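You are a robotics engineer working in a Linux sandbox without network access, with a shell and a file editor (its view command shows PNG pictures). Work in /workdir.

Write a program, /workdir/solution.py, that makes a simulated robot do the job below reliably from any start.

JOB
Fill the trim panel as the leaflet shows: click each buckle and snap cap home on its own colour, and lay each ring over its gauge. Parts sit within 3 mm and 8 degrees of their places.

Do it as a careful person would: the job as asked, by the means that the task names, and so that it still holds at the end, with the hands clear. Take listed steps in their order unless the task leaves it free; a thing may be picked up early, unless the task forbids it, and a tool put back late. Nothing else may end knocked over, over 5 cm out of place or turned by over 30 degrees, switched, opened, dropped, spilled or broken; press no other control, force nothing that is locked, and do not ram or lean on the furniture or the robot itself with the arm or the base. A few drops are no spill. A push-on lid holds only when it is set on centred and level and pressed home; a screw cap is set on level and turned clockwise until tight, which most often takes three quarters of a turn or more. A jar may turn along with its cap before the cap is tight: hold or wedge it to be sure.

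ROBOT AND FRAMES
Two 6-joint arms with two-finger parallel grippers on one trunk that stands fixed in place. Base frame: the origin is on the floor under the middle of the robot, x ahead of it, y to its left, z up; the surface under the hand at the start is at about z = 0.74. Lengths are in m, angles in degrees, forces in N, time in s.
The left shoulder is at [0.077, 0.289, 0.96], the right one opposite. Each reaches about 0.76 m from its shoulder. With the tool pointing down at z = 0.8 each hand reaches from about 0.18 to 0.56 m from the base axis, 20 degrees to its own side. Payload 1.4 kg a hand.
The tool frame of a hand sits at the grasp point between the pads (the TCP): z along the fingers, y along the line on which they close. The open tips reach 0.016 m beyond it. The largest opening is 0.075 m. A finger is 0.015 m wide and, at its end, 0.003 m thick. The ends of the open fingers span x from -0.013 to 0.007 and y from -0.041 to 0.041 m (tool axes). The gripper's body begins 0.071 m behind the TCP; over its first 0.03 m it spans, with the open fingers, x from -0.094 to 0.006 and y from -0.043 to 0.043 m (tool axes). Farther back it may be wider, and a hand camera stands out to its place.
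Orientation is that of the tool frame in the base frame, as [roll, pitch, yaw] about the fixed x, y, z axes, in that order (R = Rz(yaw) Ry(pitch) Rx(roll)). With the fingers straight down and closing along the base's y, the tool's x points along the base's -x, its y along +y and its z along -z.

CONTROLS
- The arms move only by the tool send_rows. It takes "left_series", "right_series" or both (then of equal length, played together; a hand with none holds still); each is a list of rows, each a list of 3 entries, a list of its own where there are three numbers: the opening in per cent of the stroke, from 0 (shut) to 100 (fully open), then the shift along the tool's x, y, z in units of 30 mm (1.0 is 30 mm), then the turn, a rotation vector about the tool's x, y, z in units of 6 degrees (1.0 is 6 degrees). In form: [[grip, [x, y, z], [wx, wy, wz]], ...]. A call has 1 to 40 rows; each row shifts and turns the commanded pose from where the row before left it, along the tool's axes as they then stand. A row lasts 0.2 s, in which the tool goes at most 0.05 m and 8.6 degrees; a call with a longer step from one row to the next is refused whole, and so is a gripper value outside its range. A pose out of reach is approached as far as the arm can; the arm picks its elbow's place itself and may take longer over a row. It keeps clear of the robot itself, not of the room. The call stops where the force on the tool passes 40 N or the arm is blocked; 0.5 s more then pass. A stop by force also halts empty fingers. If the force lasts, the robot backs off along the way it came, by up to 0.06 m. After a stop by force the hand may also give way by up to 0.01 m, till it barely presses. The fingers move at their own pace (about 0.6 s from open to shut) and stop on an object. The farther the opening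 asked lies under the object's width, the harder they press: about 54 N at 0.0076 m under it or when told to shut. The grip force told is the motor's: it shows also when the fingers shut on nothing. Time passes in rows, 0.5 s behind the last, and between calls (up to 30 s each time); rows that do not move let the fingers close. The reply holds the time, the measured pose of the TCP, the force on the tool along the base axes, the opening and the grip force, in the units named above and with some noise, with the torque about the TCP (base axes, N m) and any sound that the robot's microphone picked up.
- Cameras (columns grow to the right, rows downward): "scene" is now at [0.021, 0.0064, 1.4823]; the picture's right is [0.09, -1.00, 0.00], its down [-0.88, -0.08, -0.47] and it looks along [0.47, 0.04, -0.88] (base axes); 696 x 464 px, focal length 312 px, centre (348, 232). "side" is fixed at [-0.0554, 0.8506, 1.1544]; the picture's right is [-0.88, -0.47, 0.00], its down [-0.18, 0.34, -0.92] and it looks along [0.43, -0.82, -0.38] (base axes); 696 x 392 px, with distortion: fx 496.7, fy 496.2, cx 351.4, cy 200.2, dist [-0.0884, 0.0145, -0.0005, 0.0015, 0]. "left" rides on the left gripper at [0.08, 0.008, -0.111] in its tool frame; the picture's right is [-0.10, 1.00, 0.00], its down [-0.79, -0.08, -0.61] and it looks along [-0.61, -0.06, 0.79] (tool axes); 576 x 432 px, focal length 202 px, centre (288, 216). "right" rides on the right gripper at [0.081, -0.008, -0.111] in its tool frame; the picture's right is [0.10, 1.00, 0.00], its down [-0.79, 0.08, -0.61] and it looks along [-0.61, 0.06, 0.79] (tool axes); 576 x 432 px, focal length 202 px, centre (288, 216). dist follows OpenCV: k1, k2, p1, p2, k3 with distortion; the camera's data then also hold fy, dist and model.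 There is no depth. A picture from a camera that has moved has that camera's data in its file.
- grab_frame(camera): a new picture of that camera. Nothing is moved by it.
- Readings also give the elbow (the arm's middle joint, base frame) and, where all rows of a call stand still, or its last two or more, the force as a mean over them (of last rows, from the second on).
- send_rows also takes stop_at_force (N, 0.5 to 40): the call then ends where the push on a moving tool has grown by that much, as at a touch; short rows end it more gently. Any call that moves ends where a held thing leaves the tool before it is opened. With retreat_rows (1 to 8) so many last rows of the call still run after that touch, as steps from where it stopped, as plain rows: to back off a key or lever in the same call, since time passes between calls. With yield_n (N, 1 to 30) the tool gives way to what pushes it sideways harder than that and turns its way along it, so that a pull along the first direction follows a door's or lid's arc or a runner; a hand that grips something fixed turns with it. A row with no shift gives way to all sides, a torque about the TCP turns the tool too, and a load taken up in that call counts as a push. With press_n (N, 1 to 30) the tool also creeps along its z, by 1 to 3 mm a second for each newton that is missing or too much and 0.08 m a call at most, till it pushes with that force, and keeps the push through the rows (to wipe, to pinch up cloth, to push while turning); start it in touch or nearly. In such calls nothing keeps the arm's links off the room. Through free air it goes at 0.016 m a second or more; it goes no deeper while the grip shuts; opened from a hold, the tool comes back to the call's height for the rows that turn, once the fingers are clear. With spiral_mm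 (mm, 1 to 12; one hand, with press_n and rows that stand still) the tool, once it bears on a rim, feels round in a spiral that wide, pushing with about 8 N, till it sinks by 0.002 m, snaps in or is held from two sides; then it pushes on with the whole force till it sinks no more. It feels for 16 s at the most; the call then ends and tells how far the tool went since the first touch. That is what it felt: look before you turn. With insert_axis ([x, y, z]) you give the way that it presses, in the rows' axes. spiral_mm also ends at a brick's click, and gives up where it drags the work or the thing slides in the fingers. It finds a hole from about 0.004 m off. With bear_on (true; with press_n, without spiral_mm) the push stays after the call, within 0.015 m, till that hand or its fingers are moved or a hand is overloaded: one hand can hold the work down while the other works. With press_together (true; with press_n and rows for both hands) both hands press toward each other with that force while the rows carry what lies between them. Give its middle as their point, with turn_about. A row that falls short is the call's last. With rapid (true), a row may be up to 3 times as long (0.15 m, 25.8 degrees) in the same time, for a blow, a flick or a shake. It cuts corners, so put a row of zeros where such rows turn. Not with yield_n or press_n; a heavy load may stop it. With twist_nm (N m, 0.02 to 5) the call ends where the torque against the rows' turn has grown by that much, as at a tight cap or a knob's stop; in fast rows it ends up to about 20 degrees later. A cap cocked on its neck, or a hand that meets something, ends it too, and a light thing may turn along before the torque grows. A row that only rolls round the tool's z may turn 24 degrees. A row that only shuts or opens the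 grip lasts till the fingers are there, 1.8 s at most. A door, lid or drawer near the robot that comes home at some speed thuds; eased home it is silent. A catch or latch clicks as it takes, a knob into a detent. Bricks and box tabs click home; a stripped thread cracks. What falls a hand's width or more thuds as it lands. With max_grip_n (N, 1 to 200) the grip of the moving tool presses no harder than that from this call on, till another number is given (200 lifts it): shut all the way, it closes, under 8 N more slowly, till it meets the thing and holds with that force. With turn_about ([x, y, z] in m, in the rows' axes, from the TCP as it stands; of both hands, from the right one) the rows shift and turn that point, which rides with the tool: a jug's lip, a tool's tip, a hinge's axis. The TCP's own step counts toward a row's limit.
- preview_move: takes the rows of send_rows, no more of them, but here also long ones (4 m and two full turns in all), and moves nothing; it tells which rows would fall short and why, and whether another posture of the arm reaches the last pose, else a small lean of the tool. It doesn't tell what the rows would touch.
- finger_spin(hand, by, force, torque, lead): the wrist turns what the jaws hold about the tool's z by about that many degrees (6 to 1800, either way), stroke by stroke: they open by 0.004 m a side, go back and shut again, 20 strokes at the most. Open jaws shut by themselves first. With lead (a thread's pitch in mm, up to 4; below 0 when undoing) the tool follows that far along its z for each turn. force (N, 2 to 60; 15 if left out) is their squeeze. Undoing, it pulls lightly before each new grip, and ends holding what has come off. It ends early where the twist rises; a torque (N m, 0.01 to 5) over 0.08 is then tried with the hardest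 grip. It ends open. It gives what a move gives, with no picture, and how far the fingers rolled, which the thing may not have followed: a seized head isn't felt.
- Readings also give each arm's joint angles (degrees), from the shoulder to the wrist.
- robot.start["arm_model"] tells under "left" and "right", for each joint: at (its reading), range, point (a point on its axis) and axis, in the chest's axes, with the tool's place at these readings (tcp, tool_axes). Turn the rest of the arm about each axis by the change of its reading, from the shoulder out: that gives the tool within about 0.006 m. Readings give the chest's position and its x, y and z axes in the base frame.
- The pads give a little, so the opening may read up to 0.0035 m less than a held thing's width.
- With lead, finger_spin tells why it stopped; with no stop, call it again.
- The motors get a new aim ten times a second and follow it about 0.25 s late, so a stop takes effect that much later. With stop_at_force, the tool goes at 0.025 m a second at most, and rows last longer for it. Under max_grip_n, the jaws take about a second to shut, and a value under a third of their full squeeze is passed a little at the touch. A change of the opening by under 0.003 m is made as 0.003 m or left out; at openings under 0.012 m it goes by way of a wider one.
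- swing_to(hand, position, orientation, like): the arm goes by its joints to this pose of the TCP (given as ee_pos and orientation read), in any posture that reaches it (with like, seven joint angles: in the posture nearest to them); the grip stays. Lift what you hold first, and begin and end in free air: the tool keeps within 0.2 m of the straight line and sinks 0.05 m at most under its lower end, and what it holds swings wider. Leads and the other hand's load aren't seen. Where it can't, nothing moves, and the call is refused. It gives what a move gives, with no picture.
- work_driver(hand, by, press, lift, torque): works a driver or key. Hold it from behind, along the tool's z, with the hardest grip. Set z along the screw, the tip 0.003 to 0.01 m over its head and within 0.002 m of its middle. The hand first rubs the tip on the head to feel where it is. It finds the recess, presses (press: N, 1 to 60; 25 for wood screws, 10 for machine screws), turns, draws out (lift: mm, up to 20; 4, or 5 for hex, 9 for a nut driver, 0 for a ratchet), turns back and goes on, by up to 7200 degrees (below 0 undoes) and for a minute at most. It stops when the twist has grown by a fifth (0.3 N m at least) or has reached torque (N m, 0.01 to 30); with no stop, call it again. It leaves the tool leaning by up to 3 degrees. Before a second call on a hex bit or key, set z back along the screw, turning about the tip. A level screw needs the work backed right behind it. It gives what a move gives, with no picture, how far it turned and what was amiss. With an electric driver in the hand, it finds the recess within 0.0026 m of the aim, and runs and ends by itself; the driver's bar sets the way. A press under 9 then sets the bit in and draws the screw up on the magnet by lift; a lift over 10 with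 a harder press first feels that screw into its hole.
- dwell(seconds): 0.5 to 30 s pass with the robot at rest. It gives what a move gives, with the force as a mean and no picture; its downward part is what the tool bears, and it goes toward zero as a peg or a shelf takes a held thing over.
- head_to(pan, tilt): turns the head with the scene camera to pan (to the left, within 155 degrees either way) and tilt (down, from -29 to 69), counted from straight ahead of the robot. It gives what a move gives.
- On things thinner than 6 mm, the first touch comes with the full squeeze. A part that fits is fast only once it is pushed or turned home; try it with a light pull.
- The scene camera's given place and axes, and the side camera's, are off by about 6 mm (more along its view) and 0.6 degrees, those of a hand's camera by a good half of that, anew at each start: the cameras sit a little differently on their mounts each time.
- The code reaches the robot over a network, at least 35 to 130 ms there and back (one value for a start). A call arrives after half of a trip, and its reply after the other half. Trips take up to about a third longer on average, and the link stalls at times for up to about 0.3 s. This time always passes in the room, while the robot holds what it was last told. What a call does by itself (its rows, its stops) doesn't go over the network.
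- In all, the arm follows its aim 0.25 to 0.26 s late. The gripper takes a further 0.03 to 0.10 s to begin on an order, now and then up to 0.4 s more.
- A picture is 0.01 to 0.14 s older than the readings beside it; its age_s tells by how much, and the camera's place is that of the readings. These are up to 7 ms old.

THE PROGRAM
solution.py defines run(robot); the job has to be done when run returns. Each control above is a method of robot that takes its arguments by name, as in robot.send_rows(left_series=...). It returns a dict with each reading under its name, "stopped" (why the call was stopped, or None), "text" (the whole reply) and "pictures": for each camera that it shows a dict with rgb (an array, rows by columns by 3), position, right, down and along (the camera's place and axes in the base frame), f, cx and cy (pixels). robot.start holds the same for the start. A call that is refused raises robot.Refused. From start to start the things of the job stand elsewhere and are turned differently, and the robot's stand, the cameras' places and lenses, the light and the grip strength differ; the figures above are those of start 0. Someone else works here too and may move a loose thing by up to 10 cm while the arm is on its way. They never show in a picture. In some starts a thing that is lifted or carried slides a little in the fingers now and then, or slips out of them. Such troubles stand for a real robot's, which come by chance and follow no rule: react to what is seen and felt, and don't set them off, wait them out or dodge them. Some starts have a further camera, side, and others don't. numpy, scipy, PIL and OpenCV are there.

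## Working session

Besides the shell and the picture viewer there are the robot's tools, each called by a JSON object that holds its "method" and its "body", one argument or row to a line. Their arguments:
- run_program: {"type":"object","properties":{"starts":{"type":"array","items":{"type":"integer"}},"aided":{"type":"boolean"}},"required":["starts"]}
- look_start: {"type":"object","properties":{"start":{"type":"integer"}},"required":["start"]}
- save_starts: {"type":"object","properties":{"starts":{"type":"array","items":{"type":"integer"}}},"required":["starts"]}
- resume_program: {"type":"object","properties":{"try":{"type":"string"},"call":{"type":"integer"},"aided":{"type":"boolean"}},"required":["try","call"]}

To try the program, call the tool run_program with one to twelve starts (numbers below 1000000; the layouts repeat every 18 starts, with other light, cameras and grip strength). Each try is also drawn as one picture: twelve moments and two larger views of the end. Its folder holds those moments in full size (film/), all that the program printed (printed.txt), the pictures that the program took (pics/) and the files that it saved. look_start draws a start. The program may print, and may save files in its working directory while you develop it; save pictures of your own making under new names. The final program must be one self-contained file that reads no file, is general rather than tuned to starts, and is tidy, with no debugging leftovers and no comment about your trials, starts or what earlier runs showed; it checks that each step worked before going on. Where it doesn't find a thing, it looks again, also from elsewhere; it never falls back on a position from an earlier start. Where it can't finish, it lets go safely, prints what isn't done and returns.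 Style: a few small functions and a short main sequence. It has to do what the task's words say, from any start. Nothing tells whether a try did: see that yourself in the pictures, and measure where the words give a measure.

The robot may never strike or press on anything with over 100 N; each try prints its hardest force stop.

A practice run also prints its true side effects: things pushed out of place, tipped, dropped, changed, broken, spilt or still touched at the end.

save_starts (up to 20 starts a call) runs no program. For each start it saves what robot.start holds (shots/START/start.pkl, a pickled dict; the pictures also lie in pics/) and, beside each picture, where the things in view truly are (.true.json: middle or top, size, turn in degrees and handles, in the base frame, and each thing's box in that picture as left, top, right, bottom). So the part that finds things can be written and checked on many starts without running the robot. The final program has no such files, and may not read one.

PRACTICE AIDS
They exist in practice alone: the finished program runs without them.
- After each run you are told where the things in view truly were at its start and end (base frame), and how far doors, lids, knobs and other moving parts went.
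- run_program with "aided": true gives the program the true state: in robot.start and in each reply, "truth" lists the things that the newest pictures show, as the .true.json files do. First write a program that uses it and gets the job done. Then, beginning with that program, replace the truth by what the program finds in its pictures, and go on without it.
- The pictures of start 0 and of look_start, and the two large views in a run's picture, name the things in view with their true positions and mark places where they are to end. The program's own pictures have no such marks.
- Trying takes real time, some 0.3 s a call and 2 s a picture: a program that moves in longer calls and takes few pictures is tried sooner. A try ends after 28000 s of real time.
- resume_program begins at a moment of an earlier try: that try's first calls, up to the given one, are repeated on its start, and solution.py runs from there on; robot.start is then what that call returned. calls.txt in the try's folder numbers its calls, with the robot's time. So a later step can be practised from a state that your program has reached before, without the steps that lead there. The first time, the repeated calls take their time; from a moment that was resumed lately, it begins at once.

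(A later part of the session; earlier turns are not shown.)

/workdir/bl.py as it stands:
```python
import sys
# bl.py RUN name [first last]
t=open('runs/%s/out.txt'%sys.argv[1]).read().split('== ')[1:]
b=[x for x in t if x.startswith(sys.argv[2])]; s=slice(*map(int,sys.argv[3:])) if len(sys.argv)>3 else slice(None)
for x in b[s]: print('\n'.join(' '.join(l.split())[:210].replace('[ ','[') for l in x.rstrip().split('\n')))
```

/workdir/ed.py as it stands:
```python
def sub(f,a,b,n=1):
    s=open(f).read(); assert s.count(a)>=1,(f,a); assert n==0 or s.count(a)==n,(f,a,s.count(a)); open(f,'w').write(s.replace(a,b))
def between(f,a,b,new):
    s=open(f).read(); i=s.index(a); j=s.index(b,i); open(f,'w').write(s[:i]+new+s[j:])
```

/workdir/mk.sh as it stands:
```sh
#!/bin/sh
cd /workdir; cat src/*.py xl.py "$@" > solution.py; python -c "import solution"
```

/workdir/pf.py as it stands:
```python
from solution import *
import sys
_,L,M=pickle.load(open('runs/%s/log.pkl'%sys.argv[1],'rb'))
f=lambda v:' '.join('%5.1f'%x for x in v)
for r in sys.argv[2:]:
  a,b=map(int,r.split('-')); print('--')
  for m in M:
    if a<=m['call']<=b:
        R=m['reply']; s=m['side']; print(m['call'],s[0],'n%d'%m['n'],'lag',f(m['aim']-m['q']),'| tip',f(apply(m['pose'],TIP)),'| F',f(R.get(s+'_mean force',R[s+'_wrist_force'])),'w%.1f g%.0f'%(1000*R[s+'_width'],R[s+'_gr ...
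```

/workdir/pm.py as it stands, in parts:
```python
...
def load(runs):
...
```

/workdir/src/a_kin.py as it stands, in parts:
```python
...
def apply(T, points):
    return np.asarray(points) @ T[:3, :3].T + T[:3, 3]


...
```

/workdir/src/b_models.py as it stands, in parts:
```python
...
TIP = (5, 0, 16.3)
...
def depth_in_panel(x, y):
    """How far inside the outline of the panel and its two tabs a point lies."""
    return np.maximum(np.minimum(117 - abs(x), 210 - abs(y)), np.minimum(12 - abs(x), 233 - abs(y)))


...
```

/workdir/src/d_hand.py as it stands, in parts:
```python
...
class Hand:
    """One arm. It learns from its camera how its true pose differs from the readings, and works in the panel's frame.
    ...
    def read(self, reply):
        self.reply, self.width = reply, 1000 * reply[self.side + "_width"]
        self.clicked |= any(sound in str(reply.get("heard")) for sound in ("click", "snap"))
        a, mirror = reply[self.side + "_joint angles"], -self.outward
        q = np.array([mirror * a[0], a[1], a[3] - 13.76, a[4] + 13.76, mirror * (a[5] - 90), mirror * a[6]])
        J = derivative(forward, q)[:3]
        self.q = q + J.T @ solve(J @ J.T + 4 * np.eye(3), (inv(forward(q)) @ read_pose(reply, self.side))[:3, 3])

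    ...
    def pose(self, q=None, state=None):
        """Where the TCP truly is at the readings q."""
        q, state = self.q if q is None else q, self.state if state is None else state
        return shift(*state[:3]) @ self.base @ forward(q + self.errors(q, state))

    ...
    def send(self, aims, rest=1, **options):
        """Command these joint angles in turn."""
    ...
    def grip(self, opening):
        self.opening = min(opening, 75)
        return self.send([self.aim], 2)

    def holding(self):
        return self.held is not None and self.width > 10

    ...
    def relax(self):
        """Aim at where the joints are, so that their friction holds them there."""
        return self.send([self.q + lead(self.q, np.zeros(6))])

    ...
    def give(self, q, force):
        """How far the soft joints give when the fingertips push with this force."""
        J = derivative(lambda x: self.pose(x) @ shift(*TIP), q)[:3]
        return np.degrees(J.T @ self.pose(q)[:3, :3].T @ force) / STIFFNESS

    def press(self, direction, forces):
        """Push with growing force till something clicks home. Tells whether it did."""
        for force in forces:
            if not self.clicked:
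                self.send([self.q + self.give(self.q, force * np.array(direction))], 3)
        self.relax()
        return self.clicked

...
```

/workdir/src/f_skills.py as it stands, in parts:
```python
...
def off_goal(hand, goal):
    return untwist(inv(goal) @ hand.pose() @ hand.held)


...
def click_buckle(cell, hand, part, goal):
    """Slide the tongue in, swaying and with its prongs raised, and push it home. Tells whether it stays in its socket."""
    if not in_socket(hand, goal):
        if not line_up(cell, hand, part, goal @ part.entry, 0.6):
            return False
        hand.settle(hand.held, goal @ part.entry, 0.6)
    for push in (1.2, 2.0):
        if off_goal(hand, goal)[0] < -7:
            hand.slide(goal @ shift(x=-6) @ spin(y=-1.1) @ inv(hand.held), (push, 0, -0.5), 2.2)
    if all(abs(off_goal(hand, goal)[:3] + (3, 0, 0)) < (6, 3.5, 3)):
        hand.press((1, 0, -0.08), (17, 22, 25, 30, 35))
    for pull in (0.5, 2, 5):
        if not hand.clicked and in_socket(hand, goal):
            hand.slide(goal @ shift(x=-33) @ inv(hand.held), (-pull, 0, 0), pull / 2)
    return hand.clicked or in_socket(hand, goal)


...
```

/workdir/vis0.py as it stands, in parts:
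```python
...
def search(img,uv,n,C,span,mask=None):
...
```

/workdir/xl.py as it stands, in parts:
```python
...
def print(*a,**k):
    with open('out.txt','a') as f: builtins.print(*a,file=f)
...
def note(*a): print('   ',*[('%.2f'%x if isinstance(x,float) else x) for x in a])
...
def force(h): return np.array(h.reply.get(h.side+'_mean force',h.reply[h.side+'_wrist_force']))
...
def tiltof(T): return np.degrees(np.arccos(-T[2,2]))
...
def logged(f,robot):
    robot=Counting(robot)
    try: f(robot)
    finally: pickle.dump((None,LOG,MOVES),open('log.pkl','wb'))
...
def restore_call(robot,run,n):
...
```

```bash
cd /workdir && cat > x18.py <<'EOF'

def job(robot):
    cell=restore_call(robot,RUN,N); h=cell.hands[H]; h.clicked=False
    for d,f in SEQ:
        h.send([h.q + h.give(h.q, f * np.array(d))], 3)
        builtins.print(d,f,apply(h.pose(),TIP),force(h),h.clicked)
        if h.clicked: break
def run(robot): logged(job,robot)
EOF
cat > x18a.py <<'EOF'
RUN,N,H='048_start105',125,0
SEQ=[((1,0,-0.28),f) for f in (17,22,25,30,35)]
EOF
./mk.sh x18.py x18a.py; python pf.py 048_start106 128-142 | cut -c1-150
```

```text
--
128 l n1 lag  -0.0   1.7  -0.2  -0.1  -0.0   0.1 | tip 122.3 295.4  -8.6 | F  -8.4  -1.8   2.9 w51.0 g0  
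129 l n1 lag  -0.1   1.6  -0.1  -0.1  -0.0   0.0 | tip 122.4 295.6  -8.8 | F  -9.3  -1.8   2.8 w34.8 g51  
130 l n4 lag   0.0  -2.3  -0.5   0.2  -0.0   0.0 | tip 136.1 298.0  33.5 | F   4.4   0.3  -3.8 w34.8 g51  
131 l n16 lag  -0.3  -1.8   1.0  -1.4  -1.1  -1.1 | tip -109.5  18.1  52.5 | F   5.4  -2.0  -2.4 w34.8 g51  
132 l n1 lag   0.3   0.5   1.0  -1.1  -0.8  -0.6 | tip -112.2  20.5  42.4 | F   1.2  -0.7   2.8 w34.8 g51  
134 l n1 lag  -0.4   0.9   0.6  -0.7  -1.0  -1.0 | tip -114.7  23.4  36.7 | F   0.2   1.1   3.0 w34.8 g51  
135 l n4 lag  -0.0   1.1  -0.2  -0.4  -0.9  -0.9 | tip -126.0  30.4   8.8 | F  -2.2   1.3   2.8 w34.8 g51  
137 l n2 lag   0.1  -0.1  -0.3   0.1   0.0  -0.1 | tip -126.5  31.2   8.3 | F  -0.5   1.4   0.1 w34.8 g51  
139 l n3 lag  -0.1   0.9  -0.3  -0.1   0.0  -0.0 | tip -130.0  33.5   0.2 | F  -3.1   1.6   3.0 w34.8 g51  
140 l n10 lag   0.7   1.2  -1.1   0.9  -0.7   0.9 | tip -104.0  34.5  -0.2 | F  -6.1   0.7   3.3 w34.8 g51  
141 l n1 lag   1.9  -1.9  -4.4 -15.4  -6.3   0.0 | tip -102.8  34.4  -0.1 | F -10.9  -1.3  -4.2 w34.8 g51 row 6 (le 
142 l n1 lag   2.5  -2.4  -5.6 -20.3  -8.0  -0.1 | tip -101.1  34.4   0.8 | F -14.4  -1.3  -5.9 w34.8 g51 row 7 (le 
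```

{"method": "resume_program", "body": {
  "try": "048_start105",
  "call": 125,
  "aided": true
}}

```text
start 105: the program ran to its end; ended at 205 s after 5 calls; force stops 0; side effects: tb buckle white is still touched; picture: runs/049_start105/film.png
truly, at the start (base frame, m): round ring middle [0.644, -0.362, 0.757], turned -58.0 degrees; d-shaped ring middle [0.527, -0.331, 0.757], turned -58.0 degrees; square ring middle [0.668, -0.244, 0.757], turned -58.0 degrees; triangle ring middle [0.577, -0.404, 0.757], turned -58.0 degrees; oval ring middle [0.597, -0.287, 0.757], turned -58.0 degrees; buckle tongue middle [0.548, 0.393, 0.746], turned -90.0 degrees; buckle tongue middle [0.473, 0.342, 0.746], turned -83.0 degrees; buckle tongue middle [0.672, 0.341, 0.746], turned -87.0 degrees; buckle tongue middle [0.719, 0.418, 0.746], turned -116.0 degrees; buckle tongue middle [0.466, 0.463, 0.746], turned -80.0 degrees; buckle tongue middle [0.547, 0.335, 0.746], turned -93.0 degrees; snap cap middle [0.438, -0.131, 0.745], turned 168.0 degrees; snap cap middle [0.442, 0.154, 0.745], turned 53.0 degrees; snap cap middle [0.419, -0.186, 0.745], turned 38.0 degrees; snap cap middle [0.448, 0.217, 0.745], turned -123.0 degrees; snap cap middle [0.752, 0.255, 0.745], turned -110.0 degrees
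truly, at the end (base frame, m): round ring middle [0.644, -0.362, 0.757], turned -58.0 degrees; d-shaped ring middle [0.527, -0.331, 0.757], turned -58.0 degrees; square ring middle [0.668, -0.244, 0.757], turned -58.0 degrees; triangle ring middle [0.577, -0.404, 0.757], turned -58.0 degrees; oval ring middle [0.597, -0.287, 0.757], turned -58.0 degrees; buckle tongue middle [0.512, 0.215, 0.754], turned -90.0 degrees; buckle tongue middle [0.512, 0.149, 0.754], turned -90.0 degrees; buckle tongue middle [0.511, 0.083, 0.754], turned -90.0 degrees; buckle tongue middle [0.719, 0.418, 0.746], turned -116.0 degrees; buckle tongue middle [0.466, 0.463, 0.746], turned -80.0 degrees; buckle tongue middle [0.547, 0.335, 0.746], turned -93.0 degrees; snap cap middle [0.438, -0.131, 0.745], turned 168.0 degrees; snap cap middle [0.442, 0.154, 0.745], turned 53.0 degrees; snap cap middle [0.419, -0.186, 0.745], turned 38.0 degrees; snap cap middle [0.446, 0.217, 0.745], turned -124.0 degrees; snap cap middle [0.752, 0.255, 0.745], turned -110.0 degrees
(1, 0, -0.28) 17 [-101.7   33.2    1.9] [-11.7  -0.1   0.4] False
(1, 0, -0.28) 22 [-100.9   33.2    1.6] [-15.6  -1.4   0.5] False
(1, 0, -0.28) 25 [-100.8   33.4    1.6] [-19.4  -1.6   1.6] False
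(1, 0, -0.28) 30 [-100.8   33.8    1.2] [-24.3  -1.2   1.4] False
(1, 0, -0.28) 35 [-100.3   34.3    0.6] [-28.2  -2.    2.9] False
```

```bash
cd /workdir && cat > x18.py <<'EOF'

def job(robot):
    cell=restore_call(robot,RUN,N); h=cell.hands[H]; h.clicked=False
    for f in SEQ:
        if f==0: h.relax(); h.grip(h.width+6); h.grip(0)
        else: h.send([h.q + h.give(h.q, f * np.array((1,0,-0.08)))], 3)
        builtins.print(f,apply(h.pose(),TIP),'tilt %.1f'%tiltof(h.pose()),force(h),h.clicked)
        if h.clicked: break
def run(robot): logged(job,robot)
EOF
cat > x18a.py <<'EOF'
RUN,N,H='048_start105',125,0
SEQ=[17,22,25,0,17,22,25,30,0,17,22,25,30,35]
EOF
./mk.sh x18.py x18a.py
```

```text
(no output)
```

{"method": "resume_program", "body": {
  "try": "048_start105",
  "call": 125,
  "aided": true
}}

```text
start 105: the program ran to its end; ended at 213 s after 9 calls; force stops 0; side effects: tb buckle white is still touched; picture: runs/050_start105/film.png
truly, at the start (base frame, m): round ring middle [0.644, -0.362, 0.757], turned -58.0 degrees; d-shaped ring middle [0.527, -0.331, 0.757], turned -58.0 degrees; square ring middle [0.668, -0.244, 0.757], turned -58.0 degrees; triangle ring middle [0.577, -0.404, 0.757], turned -58.0 degrees; oval ring middle [0.597, -0.287, 0.757], turned -58.0 degrees; buckle tongue middle [0.548, 0.393, 0.746], turned -90.0 degrees; buckle tongue middle [0.473, 0.342, 0.746], turned -83.0 degrees; buckle tongue middle [0.672, 0.341, 0.746], turned -87.0 degrees; buckle tongue middle [0.719, 0.418, 0.746], turned -116.0 degrees; buckle tongue middle [0.466, 0.463, 0.746], turned -80.0 degrees; buckle tongue middle [0.547, 0.335, 0.746], turned -93.0 degrees; snap cap middle [0.438, -0.131, 0.745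], turned 168.0 degrees; snap cap middle [0.442, 0.154, 0.745], turned 53.0 degrees; snap cap middle [0.419, -0.186, 0.745], turned 38.0 degrees; snap cap middle [0.448, 0.217, 0.745], turned -123.0 degrees; snap cap middle [0.752, 0.255, 0.745], turned -110.0 degrees
truly, at the end (base frame, m): round ring middle [0.644, -0.362, 0.757], turned -58.0 degrees; d-shaped ring middle [0.527, -0.331, 0.757], turned -58.0 degrees; square ring middle [0.668, -0.244, 0.757], turned -58.0 degrees; triangle ring middle [0.577, -0.404, 0.757], turned -58.0 degrees; oval ring middle [0.597, -0.287, 0.757], turned -58.0 degrees; buckle tongue middle [0.512, 0.215, 0.754], turned -90.0 degrees; buckle tongue middle [0.512, 0.149, 0.754], turned -90.0 degrees; buckle tongue middle [0.512, 0.083, 0.754], turned -90.0 degrees; buckle tongue middle [0.719, 0.418, 0.746], turned -116.0 degrees; buckle tongue middle [0.466, 0.463, 0.746], turned -80.0 degrees; buckle tongue middle [0.547, 0.335, 0.746], turned -93.0 degrees; snap cap middle [0.438, -0.131, 0.745], turned 168.0 degrees; snap cap middle [0.442, 0.154, 0.745], turned 53.0 degrees; snap cap middle [0.419, -0.186, 0.745], turned 38.0 degrees; snap cap middle [0.446, 0.217, 0.745], turned -124.0 degrees; snap cap middle [0.752, 0.255, 0.745], turned -110.0 degrees
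17 [-104.1   32.2    0.7] tilt 34.7 [-10.8  -0.7  -3.2] False
22 [-101.7   33.1    0.9] tilt 35.0 [-15.3  -2.1  -4.7] False
25 [-101.3   33.3    1. ] tilt 35.3 [-20.1  -1.2  -3.3] False
0 [-101.3   32.8    0.9] tilt 35.3 [-1.  -0.1  0. ] False
17 [-100.7   33.1    1.2] tilt 35.4 [-14.8  -0.3  -0.3] False
22 [-100.1   33.3    1.5] tilt 35.4 [-18.   -1.   -1.2] False
25 [-98.8  32.9   1.8] tilt 36.0 [-20.2  -1.3  -3.6] True
```

```bash
cd /workdir && cat > e5.py <<'EOF'
from ed import *
sub('src/f_skills.py','''    if all(abs(off_goal(hand, goal)[:3] + (3, 0, 0)) < (6, 3.5, 3)):
        hand.press((1, 0, -0.08), (17, 22, 25, 30, 35))
''','''    for forces in ((17, 22, 25, 30), (20, 25, 30, 35)):
        if all(abs(off_goal(hand, goal)[:3] + (2, 0, 0)) < (7, 3.5, 4)) and not hand.clicked:
            if not hand.press((1, 0, -0.08), forces):
                hand.grip(hand.width + 6)
                hand.grip(0)
''')
sub('src/f_skills.py','''    """Slide the tongue in, swaying and with its prongs raised, and push it home. Tells whether it stays in its socket."""
''','''    """Slide the tongue in, swaying and with its prongs raised, and push it home. If it jams, a new grip takes the
    strain off it; if that doesn't help, it is drawn out. Tells whether it stays in its socket."""
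''')
EOF
python e5.py; for a in "104 white cap" "105 triangle ring" "114 D ring" "116 D ring" "117 round ring" "117 square ring" "119 oval ring" "110 blue buckle" "114 red buckle"; do set -- $a; echo "# $1"; python bl.py 048_start$1 "$2 $3" | grep -v STOPPED | cut -c1-170; done
```

```text
# 104
white cap call 545
locate True [-135.1 -202.5 -8. -0. ] 96:73/96,75,67,32,96 82/57/32 81/33/30
plan right cost 0 tilt 14 final
pick True w 18.5/19.5 [0.1 0. 1.1 0. -0.1 0. ] 97:93/100 98:49/100 99:71/100
lined True w 18.5 slip [8.6 -0.1 2.2 -0. 1.1 0. ] q2 51 aim [-0.4 0.2 -0. 0.2 3.1 -0. ] 100:97/87 101:95/100 102:94/100 103:96/91 104:95/87 T[513, -49, 756] y52.0 t0
lower [1. 0.3 8.1 0.3 2.7 -0. ] tip 12.0
rub [0.6 0.7 7.5 0.3 2.8 0. ] tip 11.5
lined True w 18.5 slip [0.4 -0.1 0.1 0.1 0.2 -0. ] q2 51 aim [-0. 0.4 -0. 0.3 -0. -0.1] 105:95/87 106:95/93 107:97/93 T[513, -49, 756] y52.0 t0
lower [-1.8 0. 0.9 0.2 0.4 -0.1] tip 6.7
press True 2 [-1.8 -0.1 0.5 0.1 0.3 -0.1] tip 6.3
# 105
triangle ring call 1121
locate True [-20.1 -456.4 6.5 32.2] 173:55/94,77,41,36,94 60/59/35 51/32/28
plan right cost 22 tilt 46 final
pick True w 45.5/46.4 [-0.4 -0.2 1.4 0.2 -0.3 0. ] 174:0/87 175:0/84
lined True w 45.5 slip [0.5 -0.1 -0.2 0. 0.6 0.7] q2 24 aim [-0.3 0.2 -0. 0.4 1.2 -0.3] 176:94/65 177:74/84 178:82/80 179:83/87 180:77/89 T[670, -26, 760] y29.0 t1
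lower [-0.6 0.3 3.2 0.4 1.1 -0.3] tip 0.5
home False [-2.4 -1.5 3. 2.6 -1.7 0.1] 181 T[670, -26, 751] y29.0 t0
nudged [-0.4 -1.4 6.8] [18.1 13.7 4.5]
home True [0. 0. 0. 0. 0. 0.] 183 T[670, -26, 751] y29.0 t0
# 114
D ring call 766
locate True [-123. -265. 6.5 -11.6] 122:80/86,86,64,76,86 67/65/45 68/53/40
plan right cost 28 tilt 4 [-173. -160. -8. -30.]
pick True w 46.6/46.3 [-0.4 0. 0.1 0. 0.2 0. ] 123:98/92 124:84/96
put [-155.9 -152.1 54. 150. ]
D ring call 791
locate True [-167.8 -156.5 -8. -28.8] 125:62/88,77,66,39,88 71/71/45 74/67/39
plan left cost 21 tilt 46 final
pick False w 35.2/46.7 126:68/80 127:33/81 128:32/82
D ring call 836
locate True [-158.4 -181.3 -8. -3. ] 129:39/92,77,72,55,90 70/70/45 74/70/42
plan left cost 28 tilt 46 final
pick True w 44.0/46.5 [-2.2 1. -3.2 0.1 0.3 0. ] 130:72/81 131:40/75 132:39/77
lined True w 43.7 slip [-0.4 0.3 -1.4 -0.8 0.4 -0.1] q2 27 aim [-0.1 -0.3 -0. -1.7 0.6 0.2] 133:92/84 134:86/77 135:86/81 136:85/79 T[673, 30, 765] y-86.0 t3
lower [1.6 -1.4 -1.3 -1.9 0.2 0.2] tip 1.9
rub [1.4 -2.4 -1.5 -1.8 0.1 0.1] tip 1.7
home True [0. 0. 0. 0. 0. 0.] 137 T[672, 30, 751] y-86.0 t0
# 116
D ring call 763
locate True [-55.5 -286.7 6.5 -13.3] 123:93/88,71,72,75,88 51/49/35 58/49/41
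plan right cost 29 tilt 14 [-173. -160. -8. -30.]
pick True w 46.8/46.3 [0.7 0. 1.8 0. -0.3 0. ] 124:92/89 125:94/94
put [-156.9 -151.7 52.4 148.5]
D ring call 789
locate True [-169.4 -160.5 -8. -30. ] 126:29/97,76,35,35,94 60/60/35 57/52/22
plan left cost 22 tilt 46 final
pick True w 45.8/46.7 [-1.5 0.3 -4.2 -0.1 -0.3 -0. ] 127:71/85 128:24/80 129:30/85 130:36/81
lined True w 45.8 slip [-0.2 -0.7 1.3 0.7 0.8 2.1] q2 24 aim [-0.2 -0.5 -0. 2. 0.3 0.3] 131:89/80 132:77/87 133:85/91 134:72/88 135:80/86 136:79/88 T[676, 30, 765] y-92.0
lower [-0.3 -0.5 -0.4 2.1 0.5 0.3] tip 1.0
home False [-5. 0.4 3.1 0.4 -10.2 -0.4] 137 T[672, 30, 751] y-91.0 t0
nudged [-2.9 -0.2 7.4] [15.2 -4.6 6.3]
home True [0. 0. 0. 0. 0. 0.] 139 T[673, 30, 751] y-91.0 t0
# 117
round ring call 742
locate True [-64.5 -391.9 6.5 -0. ] 117:94/96,36,42,32,96 59/55/29 45/19/19
plan right cost 22 tilt 20 [-167. 20. -8. 30.]
pick True w 46.2/46.9 [2.1 0. 2.9 0. -0.5 0. ] 118:45/100 119:48/98
put [-153.8 26.7 51.5 -149.7]
round ring call 767
locate True [-164.1 18. -8. -0. ] 120:87/98,97,34,30,98 67/66/28 60/37/19
plan left cost 16 tilt 44 final
pick True w 46.2/46.9 [-1.2 0. -2.9 0. 0.5 0. ] 121:70/75 122:36/73 123:35/75 124:29/74
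lined True w 46.2 slip [-0.2 -0. 0.3 0.2 -2.3 -0. ] q2 28 aim [-0.2 0.4 0. 0.2 -2.3 -0. ] 125:81/73 126:82/93 127:75/87 T[672, 60, 760] y-35.0 t3
lower [1. 0.8 -2.1 0.2 -2.4 0. ] tip -0.9
home False [-4.7 2.6 3. -4.4 -0.3 -0.2] 128 T[673, 60, 751] y-35.0 t0
nudged [-3. 0.3 6.6] [17.6 -7.7 4.6]
home True [0. 0. 0. 0. 0. 0.] 130 T[673, 60, 751] y-35.0 t0
# 117
square ring call 881
locate True [41.1 -335.8 6.5 70.7] 142:87/96,86,33,33,96 67/66/34 54/37/35
plan right cost 17 tilt 44 final
pick True w 39.6/39.8 [1.4 0. 2.5 0. -0.3 0. ] 143:16/93 144:23/88
lined True w 39.6 slip [1.5 0. -1.1 -0.7 -0.5 1.5] q2 26 aim [0.2 -0.4 0. 0.2 -0.1 0.2] 145:96/96 146:80/83 147:86/89 148:81/92 T[676, -99, 769] y-92.0 t1
lower [1.5 -0.2 4.5 0.3 -0.3 0.1] tip 1.6
rub [1. -0. 3.8 0.3 -0.3 0.1] tip 0.9
home False [0.8 0. 2.5 0.9 10.6 0.4] 149 T[672, -100, 751] y-91.0 t0
nudged [0.6 1. 5.6] [-15.9 -1.9 5. ]
home True [0. 0. 0. 0. 0. 0.] 151 T[671, -100, 751] y-91.0 t0
# 119
oval ring call 868
locate True [-22.1 -313.2 6.5 164.7] 143:100/93,80,95,87,95 46/45/18 63/51/26
plan right cost 1 tilt 24 final
pick True w 50.6/50.8 [-0.3 0. 0. 0. 0.2 0. ] 144:57/98 145:60/91 146:56/87
lined True w 50.6 slip [-1.6 -0.5 -0.3 -0.4 0.3 0.4] q2 70 aim [0.2 -0.3 0. -0.5 0. 0.2] 147:90/96 148:69/87 149:80/90 T[576, -209, 759] y-90.0 t1
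lower [2.1 0.3 6.1 -0.4 -0.5 0.2] tip 4.8
rub [2.4 0.6 6.2 -0.4 -0.5 0.3] tip 4.9
home False [0.6 0.1 3.5 -0. 15.5 -0.5] 150 T[575, -210, 754] y-90.0 t15
nudged [0.3 0.8 6.1] [-8.3 -1. 6.9]
home True [0. 0. 0. 0. 0. 0.] 152 T[571, -210, 751] y-90.0 t0
All parts are in their places.
# 110
blue buckle call 26
locate True [-47.1 352.7 -8. -18.6] 8:97/85,50,85 79/58/33 83/62
plan left cost 0 tilt 2 final
pick False w 54.1/35.6 9:96/96 10:95/0
blue buckle call 40
locate True [33.5 364.3 -8. -21.6] 11:74/97,46,97 77/58/33 81/59
plan left cost 0 tilt 2 final
pick True w 35.0/35.6 [1. 0. 1.5 0. -0.1 0. ] 12:99/96 13:94/95 14:91/95
lined True w 35.0 slip [0. -0. -0.1 0. -0.6 0. ] q2 104 aim [-0.3 -0.1 -0. -0.2 -0.4 -0.1] 15:97/98 16:97/92 T[336, 111, 763] y-90.0 t93
lower [-31.3 -0. 0.3 -0.2 -2.5 -0.1] tip 2.2
slide [-4.3 2.3 -0.1 0.4 -1.5 -0.2] tip 2.1
press True 3 [0.7 2. 0.5 -0.1 -2.3 0.2] tip 2.5
# 114
red buckle call 63
locate True [-163.8 272.3 -8. -0.7] 14:87/98,44,98 77/62/34 81/62
plan left cost 1 tilt 16 final
pick False w 51.8/35.6 15:93/100 16:76/0
red buckle call 77
locate True [-107.3 267.4 -8. -3.1] 17:91/100,43,41,100 74/62/33 79/63/19
plan left cost 1 tilt 16 final
pick True w 34.8/35.6 [0.4 0. 0.2 0. -0.1 0. ] 18:96/100 19:87/98
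lined True w 34.8 slip [0.9 -0.3 0.3 -0.1 -0.7 -0.3] q2 66 aim [0.4 0.4 0. 0.3 -0.9 -0.9] 20:96/93 21:83/74 22:84/71 23:84/71 T[485, 47, 766] y-90.0 t94
lower [-31. 0. 0.3 0.3 -3. -0.9] tip 3.0
slide [-4.1 1.1 0.4 0. -1.4 0.1] tip 3.7
press True 4 [1.5 -0.2 2. -0.5 -2.4 -0.1] tip 4.9
```

```bash
cd /workdir && grep -h STOPPED runs/0{3[0-9],48}_*/out.txt | cut -c1-130 | sed 's/[0-9]\+/N/g; s/left\|right/X/' | sort | uniq -c | sort -rn; grep -l "STOPPED.*\(left the\|leaves\|slip\|lost\)" runs/*/out.txt; grep -c "lined False" runs/0{3[0-9],48}_*/out.txt | grep -v ":0"
```

```text
    318     STOPPED N stopped in row N (X hand): the arm was blocked; the commanded pose is now the measured one
     57     STOPPED N stopped in row N (X hand): the arm was blocked (hand on something outside); the commanded pose is now the 
     46     STOPPED N stopped in row N (X hand): the arm was blocked (hand on something outside); the commanded pose is now the m
     19     STOPPED N stopped in row N (X hand): the force on the tool passed its limit at N N (the readings are from after the 
     12     STOPPED N stopped in row N (X hand): the force on the tool passed its limit at N N (the readings are from after the
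      9     STOPPED N stopped in row N (X hand): the held thing left the tool; the commanded pose is now the measured one
runs/031_start37/out.txt
runs/031_start42/out.txt
runs/031_start44/out.txt
runs/031_start45/out.txt
runs/038_start78/out.txt
runs/039_start96/out.txt
runs/048_start114/out.txt
runs/031_start36/out.txt:8
runs/031_start37/out.txt:6
runs/031_start38/out.txt:68
runs/031_start40/out.txt:3
runs/031_start41/out.txt:4
runs/031_start42/out.txt:3
runs/031_start44/out.txt:21
runs/031_start45/out.txt:4
runs/031_start49/out.txt:4
runs/031_start51/out.txt:7
runs/037_start63/out.txt:4
runs/037_start69/out.txt:4
runs/038_start78/out.txt:1
runs/039_start96/out.txt:1
```

```bash
cd /workdir && cat > sl.py <<'EOF'
import pickle,sys,glob,numpy as np
# drops: the width falls while the grip is shut
for d in sorted(glob.glob('runs/0[34]*_start*')):
    try: _,L,M=pickle.load(open(d+'/log.pkl','rb'))
    except Exception as e: continue
    if len(M)<300: continue
    last={}; out=[]
    for m in M:
        s=m['side']; w=1000*m['reply'][s+'_width']; g=m['reply'][s+'_gripper_force']
        if s in last and last[s][1]>20 and last[s][0]>12 and w<8 and g>20: out.append('%d:%s w%.0f z%.0f'%(m['call'],s[0],last[s][0],m['pose'][2,3]))
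        last[s]=(w,g)
    print(d[5:],len(M),*out,end=' | ')
EOF
python sl.py
```

```text
030_start0 523 360:l w35 z26 | 030_start8 453 | 031_start36 878 | 031_start37 968 879:r w19 z34 | 031_start38 1017 | 031_start39 833 | 031_start40 697 | 031_start41 826 | 031_start42 913 921:l w43 z23 | 031_start44 1134 891:l w43 z44 1029:r w40 z46 | 031_start45 1021 | 031_start49 911 | 031_start51 1085 | 031_start52 815 | 037_start54 506 | 037_start55 463 | 037_start60 584 | 037_start62 471 | 037_start63 806 | 037_start67 860 | 037_start69 532 | 037_start70 706 | 038_start72 512 | 038_start73 408 | 038_start78 501 223:l w46 z42 | 038_start80 494 | 038_start85 496 | 038_start88 524 | 039_start100 660 | 039_start101 993 | 039_start90 728 | 039_start91 711 | 039_start92 771 | 039_start93 639 | 039_start94 717 | 039_start95 721 | 039_start96 935 | 039_start97 705 | 039_start98 773 | 039_start99 1047 | 048_start102 599 | 048_start103 843 | 048_start104 714 | 048_start105 951 | 048_start106 809 | 048_start107 586 | 048_start109 708 | 048_start110 618 | 048_start114 797 | 048_start116 777 | 048_start117 780 | 048_start119 699 | 
```

```bash
cd /workdir && for r in 031_start37 031_start42 031_start44 031_start45 038_start78 039_start96 048_start114; do awk -v r=$r '/^==/{p=$0} /plan/{pl=$0} /pick/{pk=$0} /left the tool/{print r, p, "|", pl, "|", substr(pk,1,60), "|", substr($0,1,40)}' runs/$r/out.txt | tr -s ' '; done; python pf.py 048_start114 812-826 | cut -c1-150; grep -h "lined" runs/039_*/out.txt runs/048_*/out.txt | python -c "
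import sys,re,numpy as np
S=np.array([[float(x) for x in re.search(r'slip \[(.*?)\]',l).group(1).split()] for l in sys.stdin]); print(len(S)); print(np.percentile(abs(S),[50,90,97,99,100],axis=0).round(1))"
```

```text
031_start37 == white cap call 851 | plan right cost 0 tilt 18 final | pick True w 18.8/19.5 [-0.5 0. 0.8 0. -0.1 0. ] 12 | STOPPED 879 stopped in row 3 (right 
031_start42 == D ring call 828 | plan left cost 18 tilt 44 final | pick True w 42.9/46.7 [-2.9 0.6 -5.4 0.4 1.9 0. ] 12 | STOPPED 921 stopped in row 3 (left h
031_start44 == D ring call 868 | plan left cost 19 tilt 44 final | pick True w 42.8/46.7 [-4.5 0.9 -5.9 0.3 1.4 0. ] 13 | STOPPED 891 stopped in row 4 (left h
031_start44 == D ring call 898 | plan left cost 19 tilt 44 final | pick True w 42.5/46.7 [-5.1 1.1 -6.1 0.5 2.3 0. ] 13 | STOPPED 943 stopped in row 3 (left h
031_start44 == square ring call 1008 | plan right cost 24 tilt 46 final | pick True w 39.7/39.8 [-0.6 0. -1.6 0. -0.2 0. ] 15 | STOPPED 1029 stopped in row 13 (righ
031_start45 == D ring call 1131 | plan right cost 23 tilt 46 final | pick True w 46.2/46.7 [ 0.1 0. 0.1 -0.1 0.7 0. ] 14 | STOPPED 1146 stopped in row 3 (right
038_start78 == D ring call 199 | plan left cost 24 tilt 46 final | pick True w 45.8/46.5 [-1.2 0.5 -2.5 0.1 0.2 0. ] 35 | STOPPED 223 stopped in row 5 (left h
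039_start96 == D ring call 913 | plan left cost 22 tilt 46 final | pick True w 45.9/46.7 [-1.5 0.3 -4.3 0. 0.1 -0. ] 13 | STOPPED 993 stopped in row 3 (left h
048_start114 == D ring call 791 | plan left cost 21 tilt 46 final | pick True w 46.6/46.3 [-0.4 0. 0.1 0. 0.2 0. ] 12 | STOPPED 829 stopped in row 3 (left h
--
812 l n2 lag  -0.1   0.1  -0.3   0.4   0.0  -0.0 | tip -174.8 -160.6  -6.2 | F  -1.5   1.6   0.3 w63.3 g0  
813 l n2 lag  -0.0   0.1  -0.3   0.4   0.0  -0.0 | tip -175.1 -160.8  -6.1 | F   0.1  -1.1  -0.5 w63.3 g0  
814 l n2 lag  -0.0   0.1  -0.3   0.3  -0.0   0.0 | tip -175.2 -160.8  -6.1 | F  -1.3  -1.0  -0.9 w63.3 g0  
815 l n2 lag  -0.0   0.1  -0.3   0.3   0.0  -0.0 | tip -175.1 -160.7  -6.1 | F   0.2  -0.9  -1.2 w63.3 g0  
816 l n2 lag  -0.0   0.1  -0.3   0.3  -0.0   0.0 | tip -175.5 -160.9  -6.0 | F   1.1   0.0  -0.2 w63.3 g0  
817 l n2 lag   0.0   0.1  -0.3   0.2  -0.0   0.0 | tip -175.9 -161.1  -6.1 | F  -2.4   2.0  -0.6 w63.3 g0  
818 l n2 lag  -0.0   2.2  -0.3  -0.0   0.0  -0.0 | tip -175.6 -160.9  -6.1 | F  -3.4   4.8   5.0 w63.3 g0  
819 l n2 lag   0.0   2.3  -0.3   0.0   0.1  -0.0 | tip -176.3 -161.4  -6.2 | F  -2.7   4.0   5.5 w63.3 g0  
820 l n2 lag   0.1   2.5  -0.3   0.0   0.1  -0.0 | tip -176.4 -161.4  -6.4 | F  -4.9   6.9   5.7 w63.3 g0  
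821 l n1 lag   0.1   2.6  -0.2  -0.0   0.1  -0.0 | tip -176.3 -161.6  -6.3 | F  -4.6   8.0   6.4 w63.3 g0  
822 l n2 lag  -0.0   0.1  -0.3   0.2  -0.4   0.0 | tip -176.2 -161.5  -6.2 | F  -0.8   1.3   0.2 w63.3 g0  
823 l n2 lag  -0.1   0.1  -0.2   0.2  -0.2  -0.0 | tip -175.2 -160.6  -6.1 | F  -3.4   3.5   0.5 w63.3 g0  
824 l n2 lag  -0.0   0.1  -0.2   0.2   0.0  -0.0 | tip -175.7 -160.9  -6.0 | F  -1.0   2.8  -0.2 w63.3 g0  
825 l n2 lag  -0.0   2.2  -0.3   0.1  -0.0   0.0 | tip -175.4 -160.9  -5.9 | F  -4.4   5.5   4.5 w63.3 g0  
826 l n2 lag   0.0   2.3  -0.3   0.0  -0.0   0.0 | tip -175.9 -161.3  -6.0 | F  -5.7   9.5   5.1 w63.3 g0  
441
[[ 0.5  0.1  0.3  0.1  0.5  0.1]
 [ 1.3  0.3  1.   0.4  1.3  0.8]
 [ 2.   0.5  1.5  0.7  1.9  1.3]
 [ 2.5  0.7  2.1  1.1  4.1  1.6]
 [ 8.6  0.8  2.5  1.6 11.3  2.3]]
```

```bash
cd /workdir && cat > x19.py <<'EOF'

DROP=[False]; OPEN=[None]; TRIED=set(); RNG=[None]
_rows=rows_along
def rows_along(poses,grip):
    rows=_rows(poses,grip)
    if OPEN[0]:
        for r in rows[-4:]: r[0]=OPEN[0]
    return rows
_follow=Hand.follow
def follow(self,path,rest=1):
    if DROP[0] and self.holding() and len(path)>4 and abs(path[-1][0]-self.q[0])+abs(path[-1][2]-self.q[2])>6:
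        ok=[i for i,q in enumerate(path) if i>1 and depth_in_panel(*self.pose(q)[:2,3])>-10] or [len(path)-1]
        k=RNG[0].choice(ok); DROP[0]=False; OPEN[0]=min(100,(self.width+6)/0.75)
        _follow(self,path[:k+1]); OPEN[0]=None; self.grip(0); note('DROPPED at',self.pose()[:3,3]); return False
    return _follow(self,path,rest)
Hand.follow=follow
_fit2=fit
def fit(cell,hand,part,goal):
    DROP[0]=part.name not in TRIED and RNG[0].random()<PDROP[type(part)]; TRIED.add(part.name)
    _fit2(cell,hand,part,goal); DROP[0]=False
_wo=work_on
def work_on(cell,part,tries): _wo(cell,part,{6:6,10:2}[tries])
PDROP={Tongue:0.4,Cap:0.6,Ring:0.7}
def run(robot):
    RNG[0]=np.random.default_rng(int(robot.start['pictures']['scene']['rgb'].sum())%100000)
    logged(_run,robot); builtins.print(open('out.txt').read().split('\n')[-2])
EOF
./mk.sh x19.py
```

```text
(no output)
```

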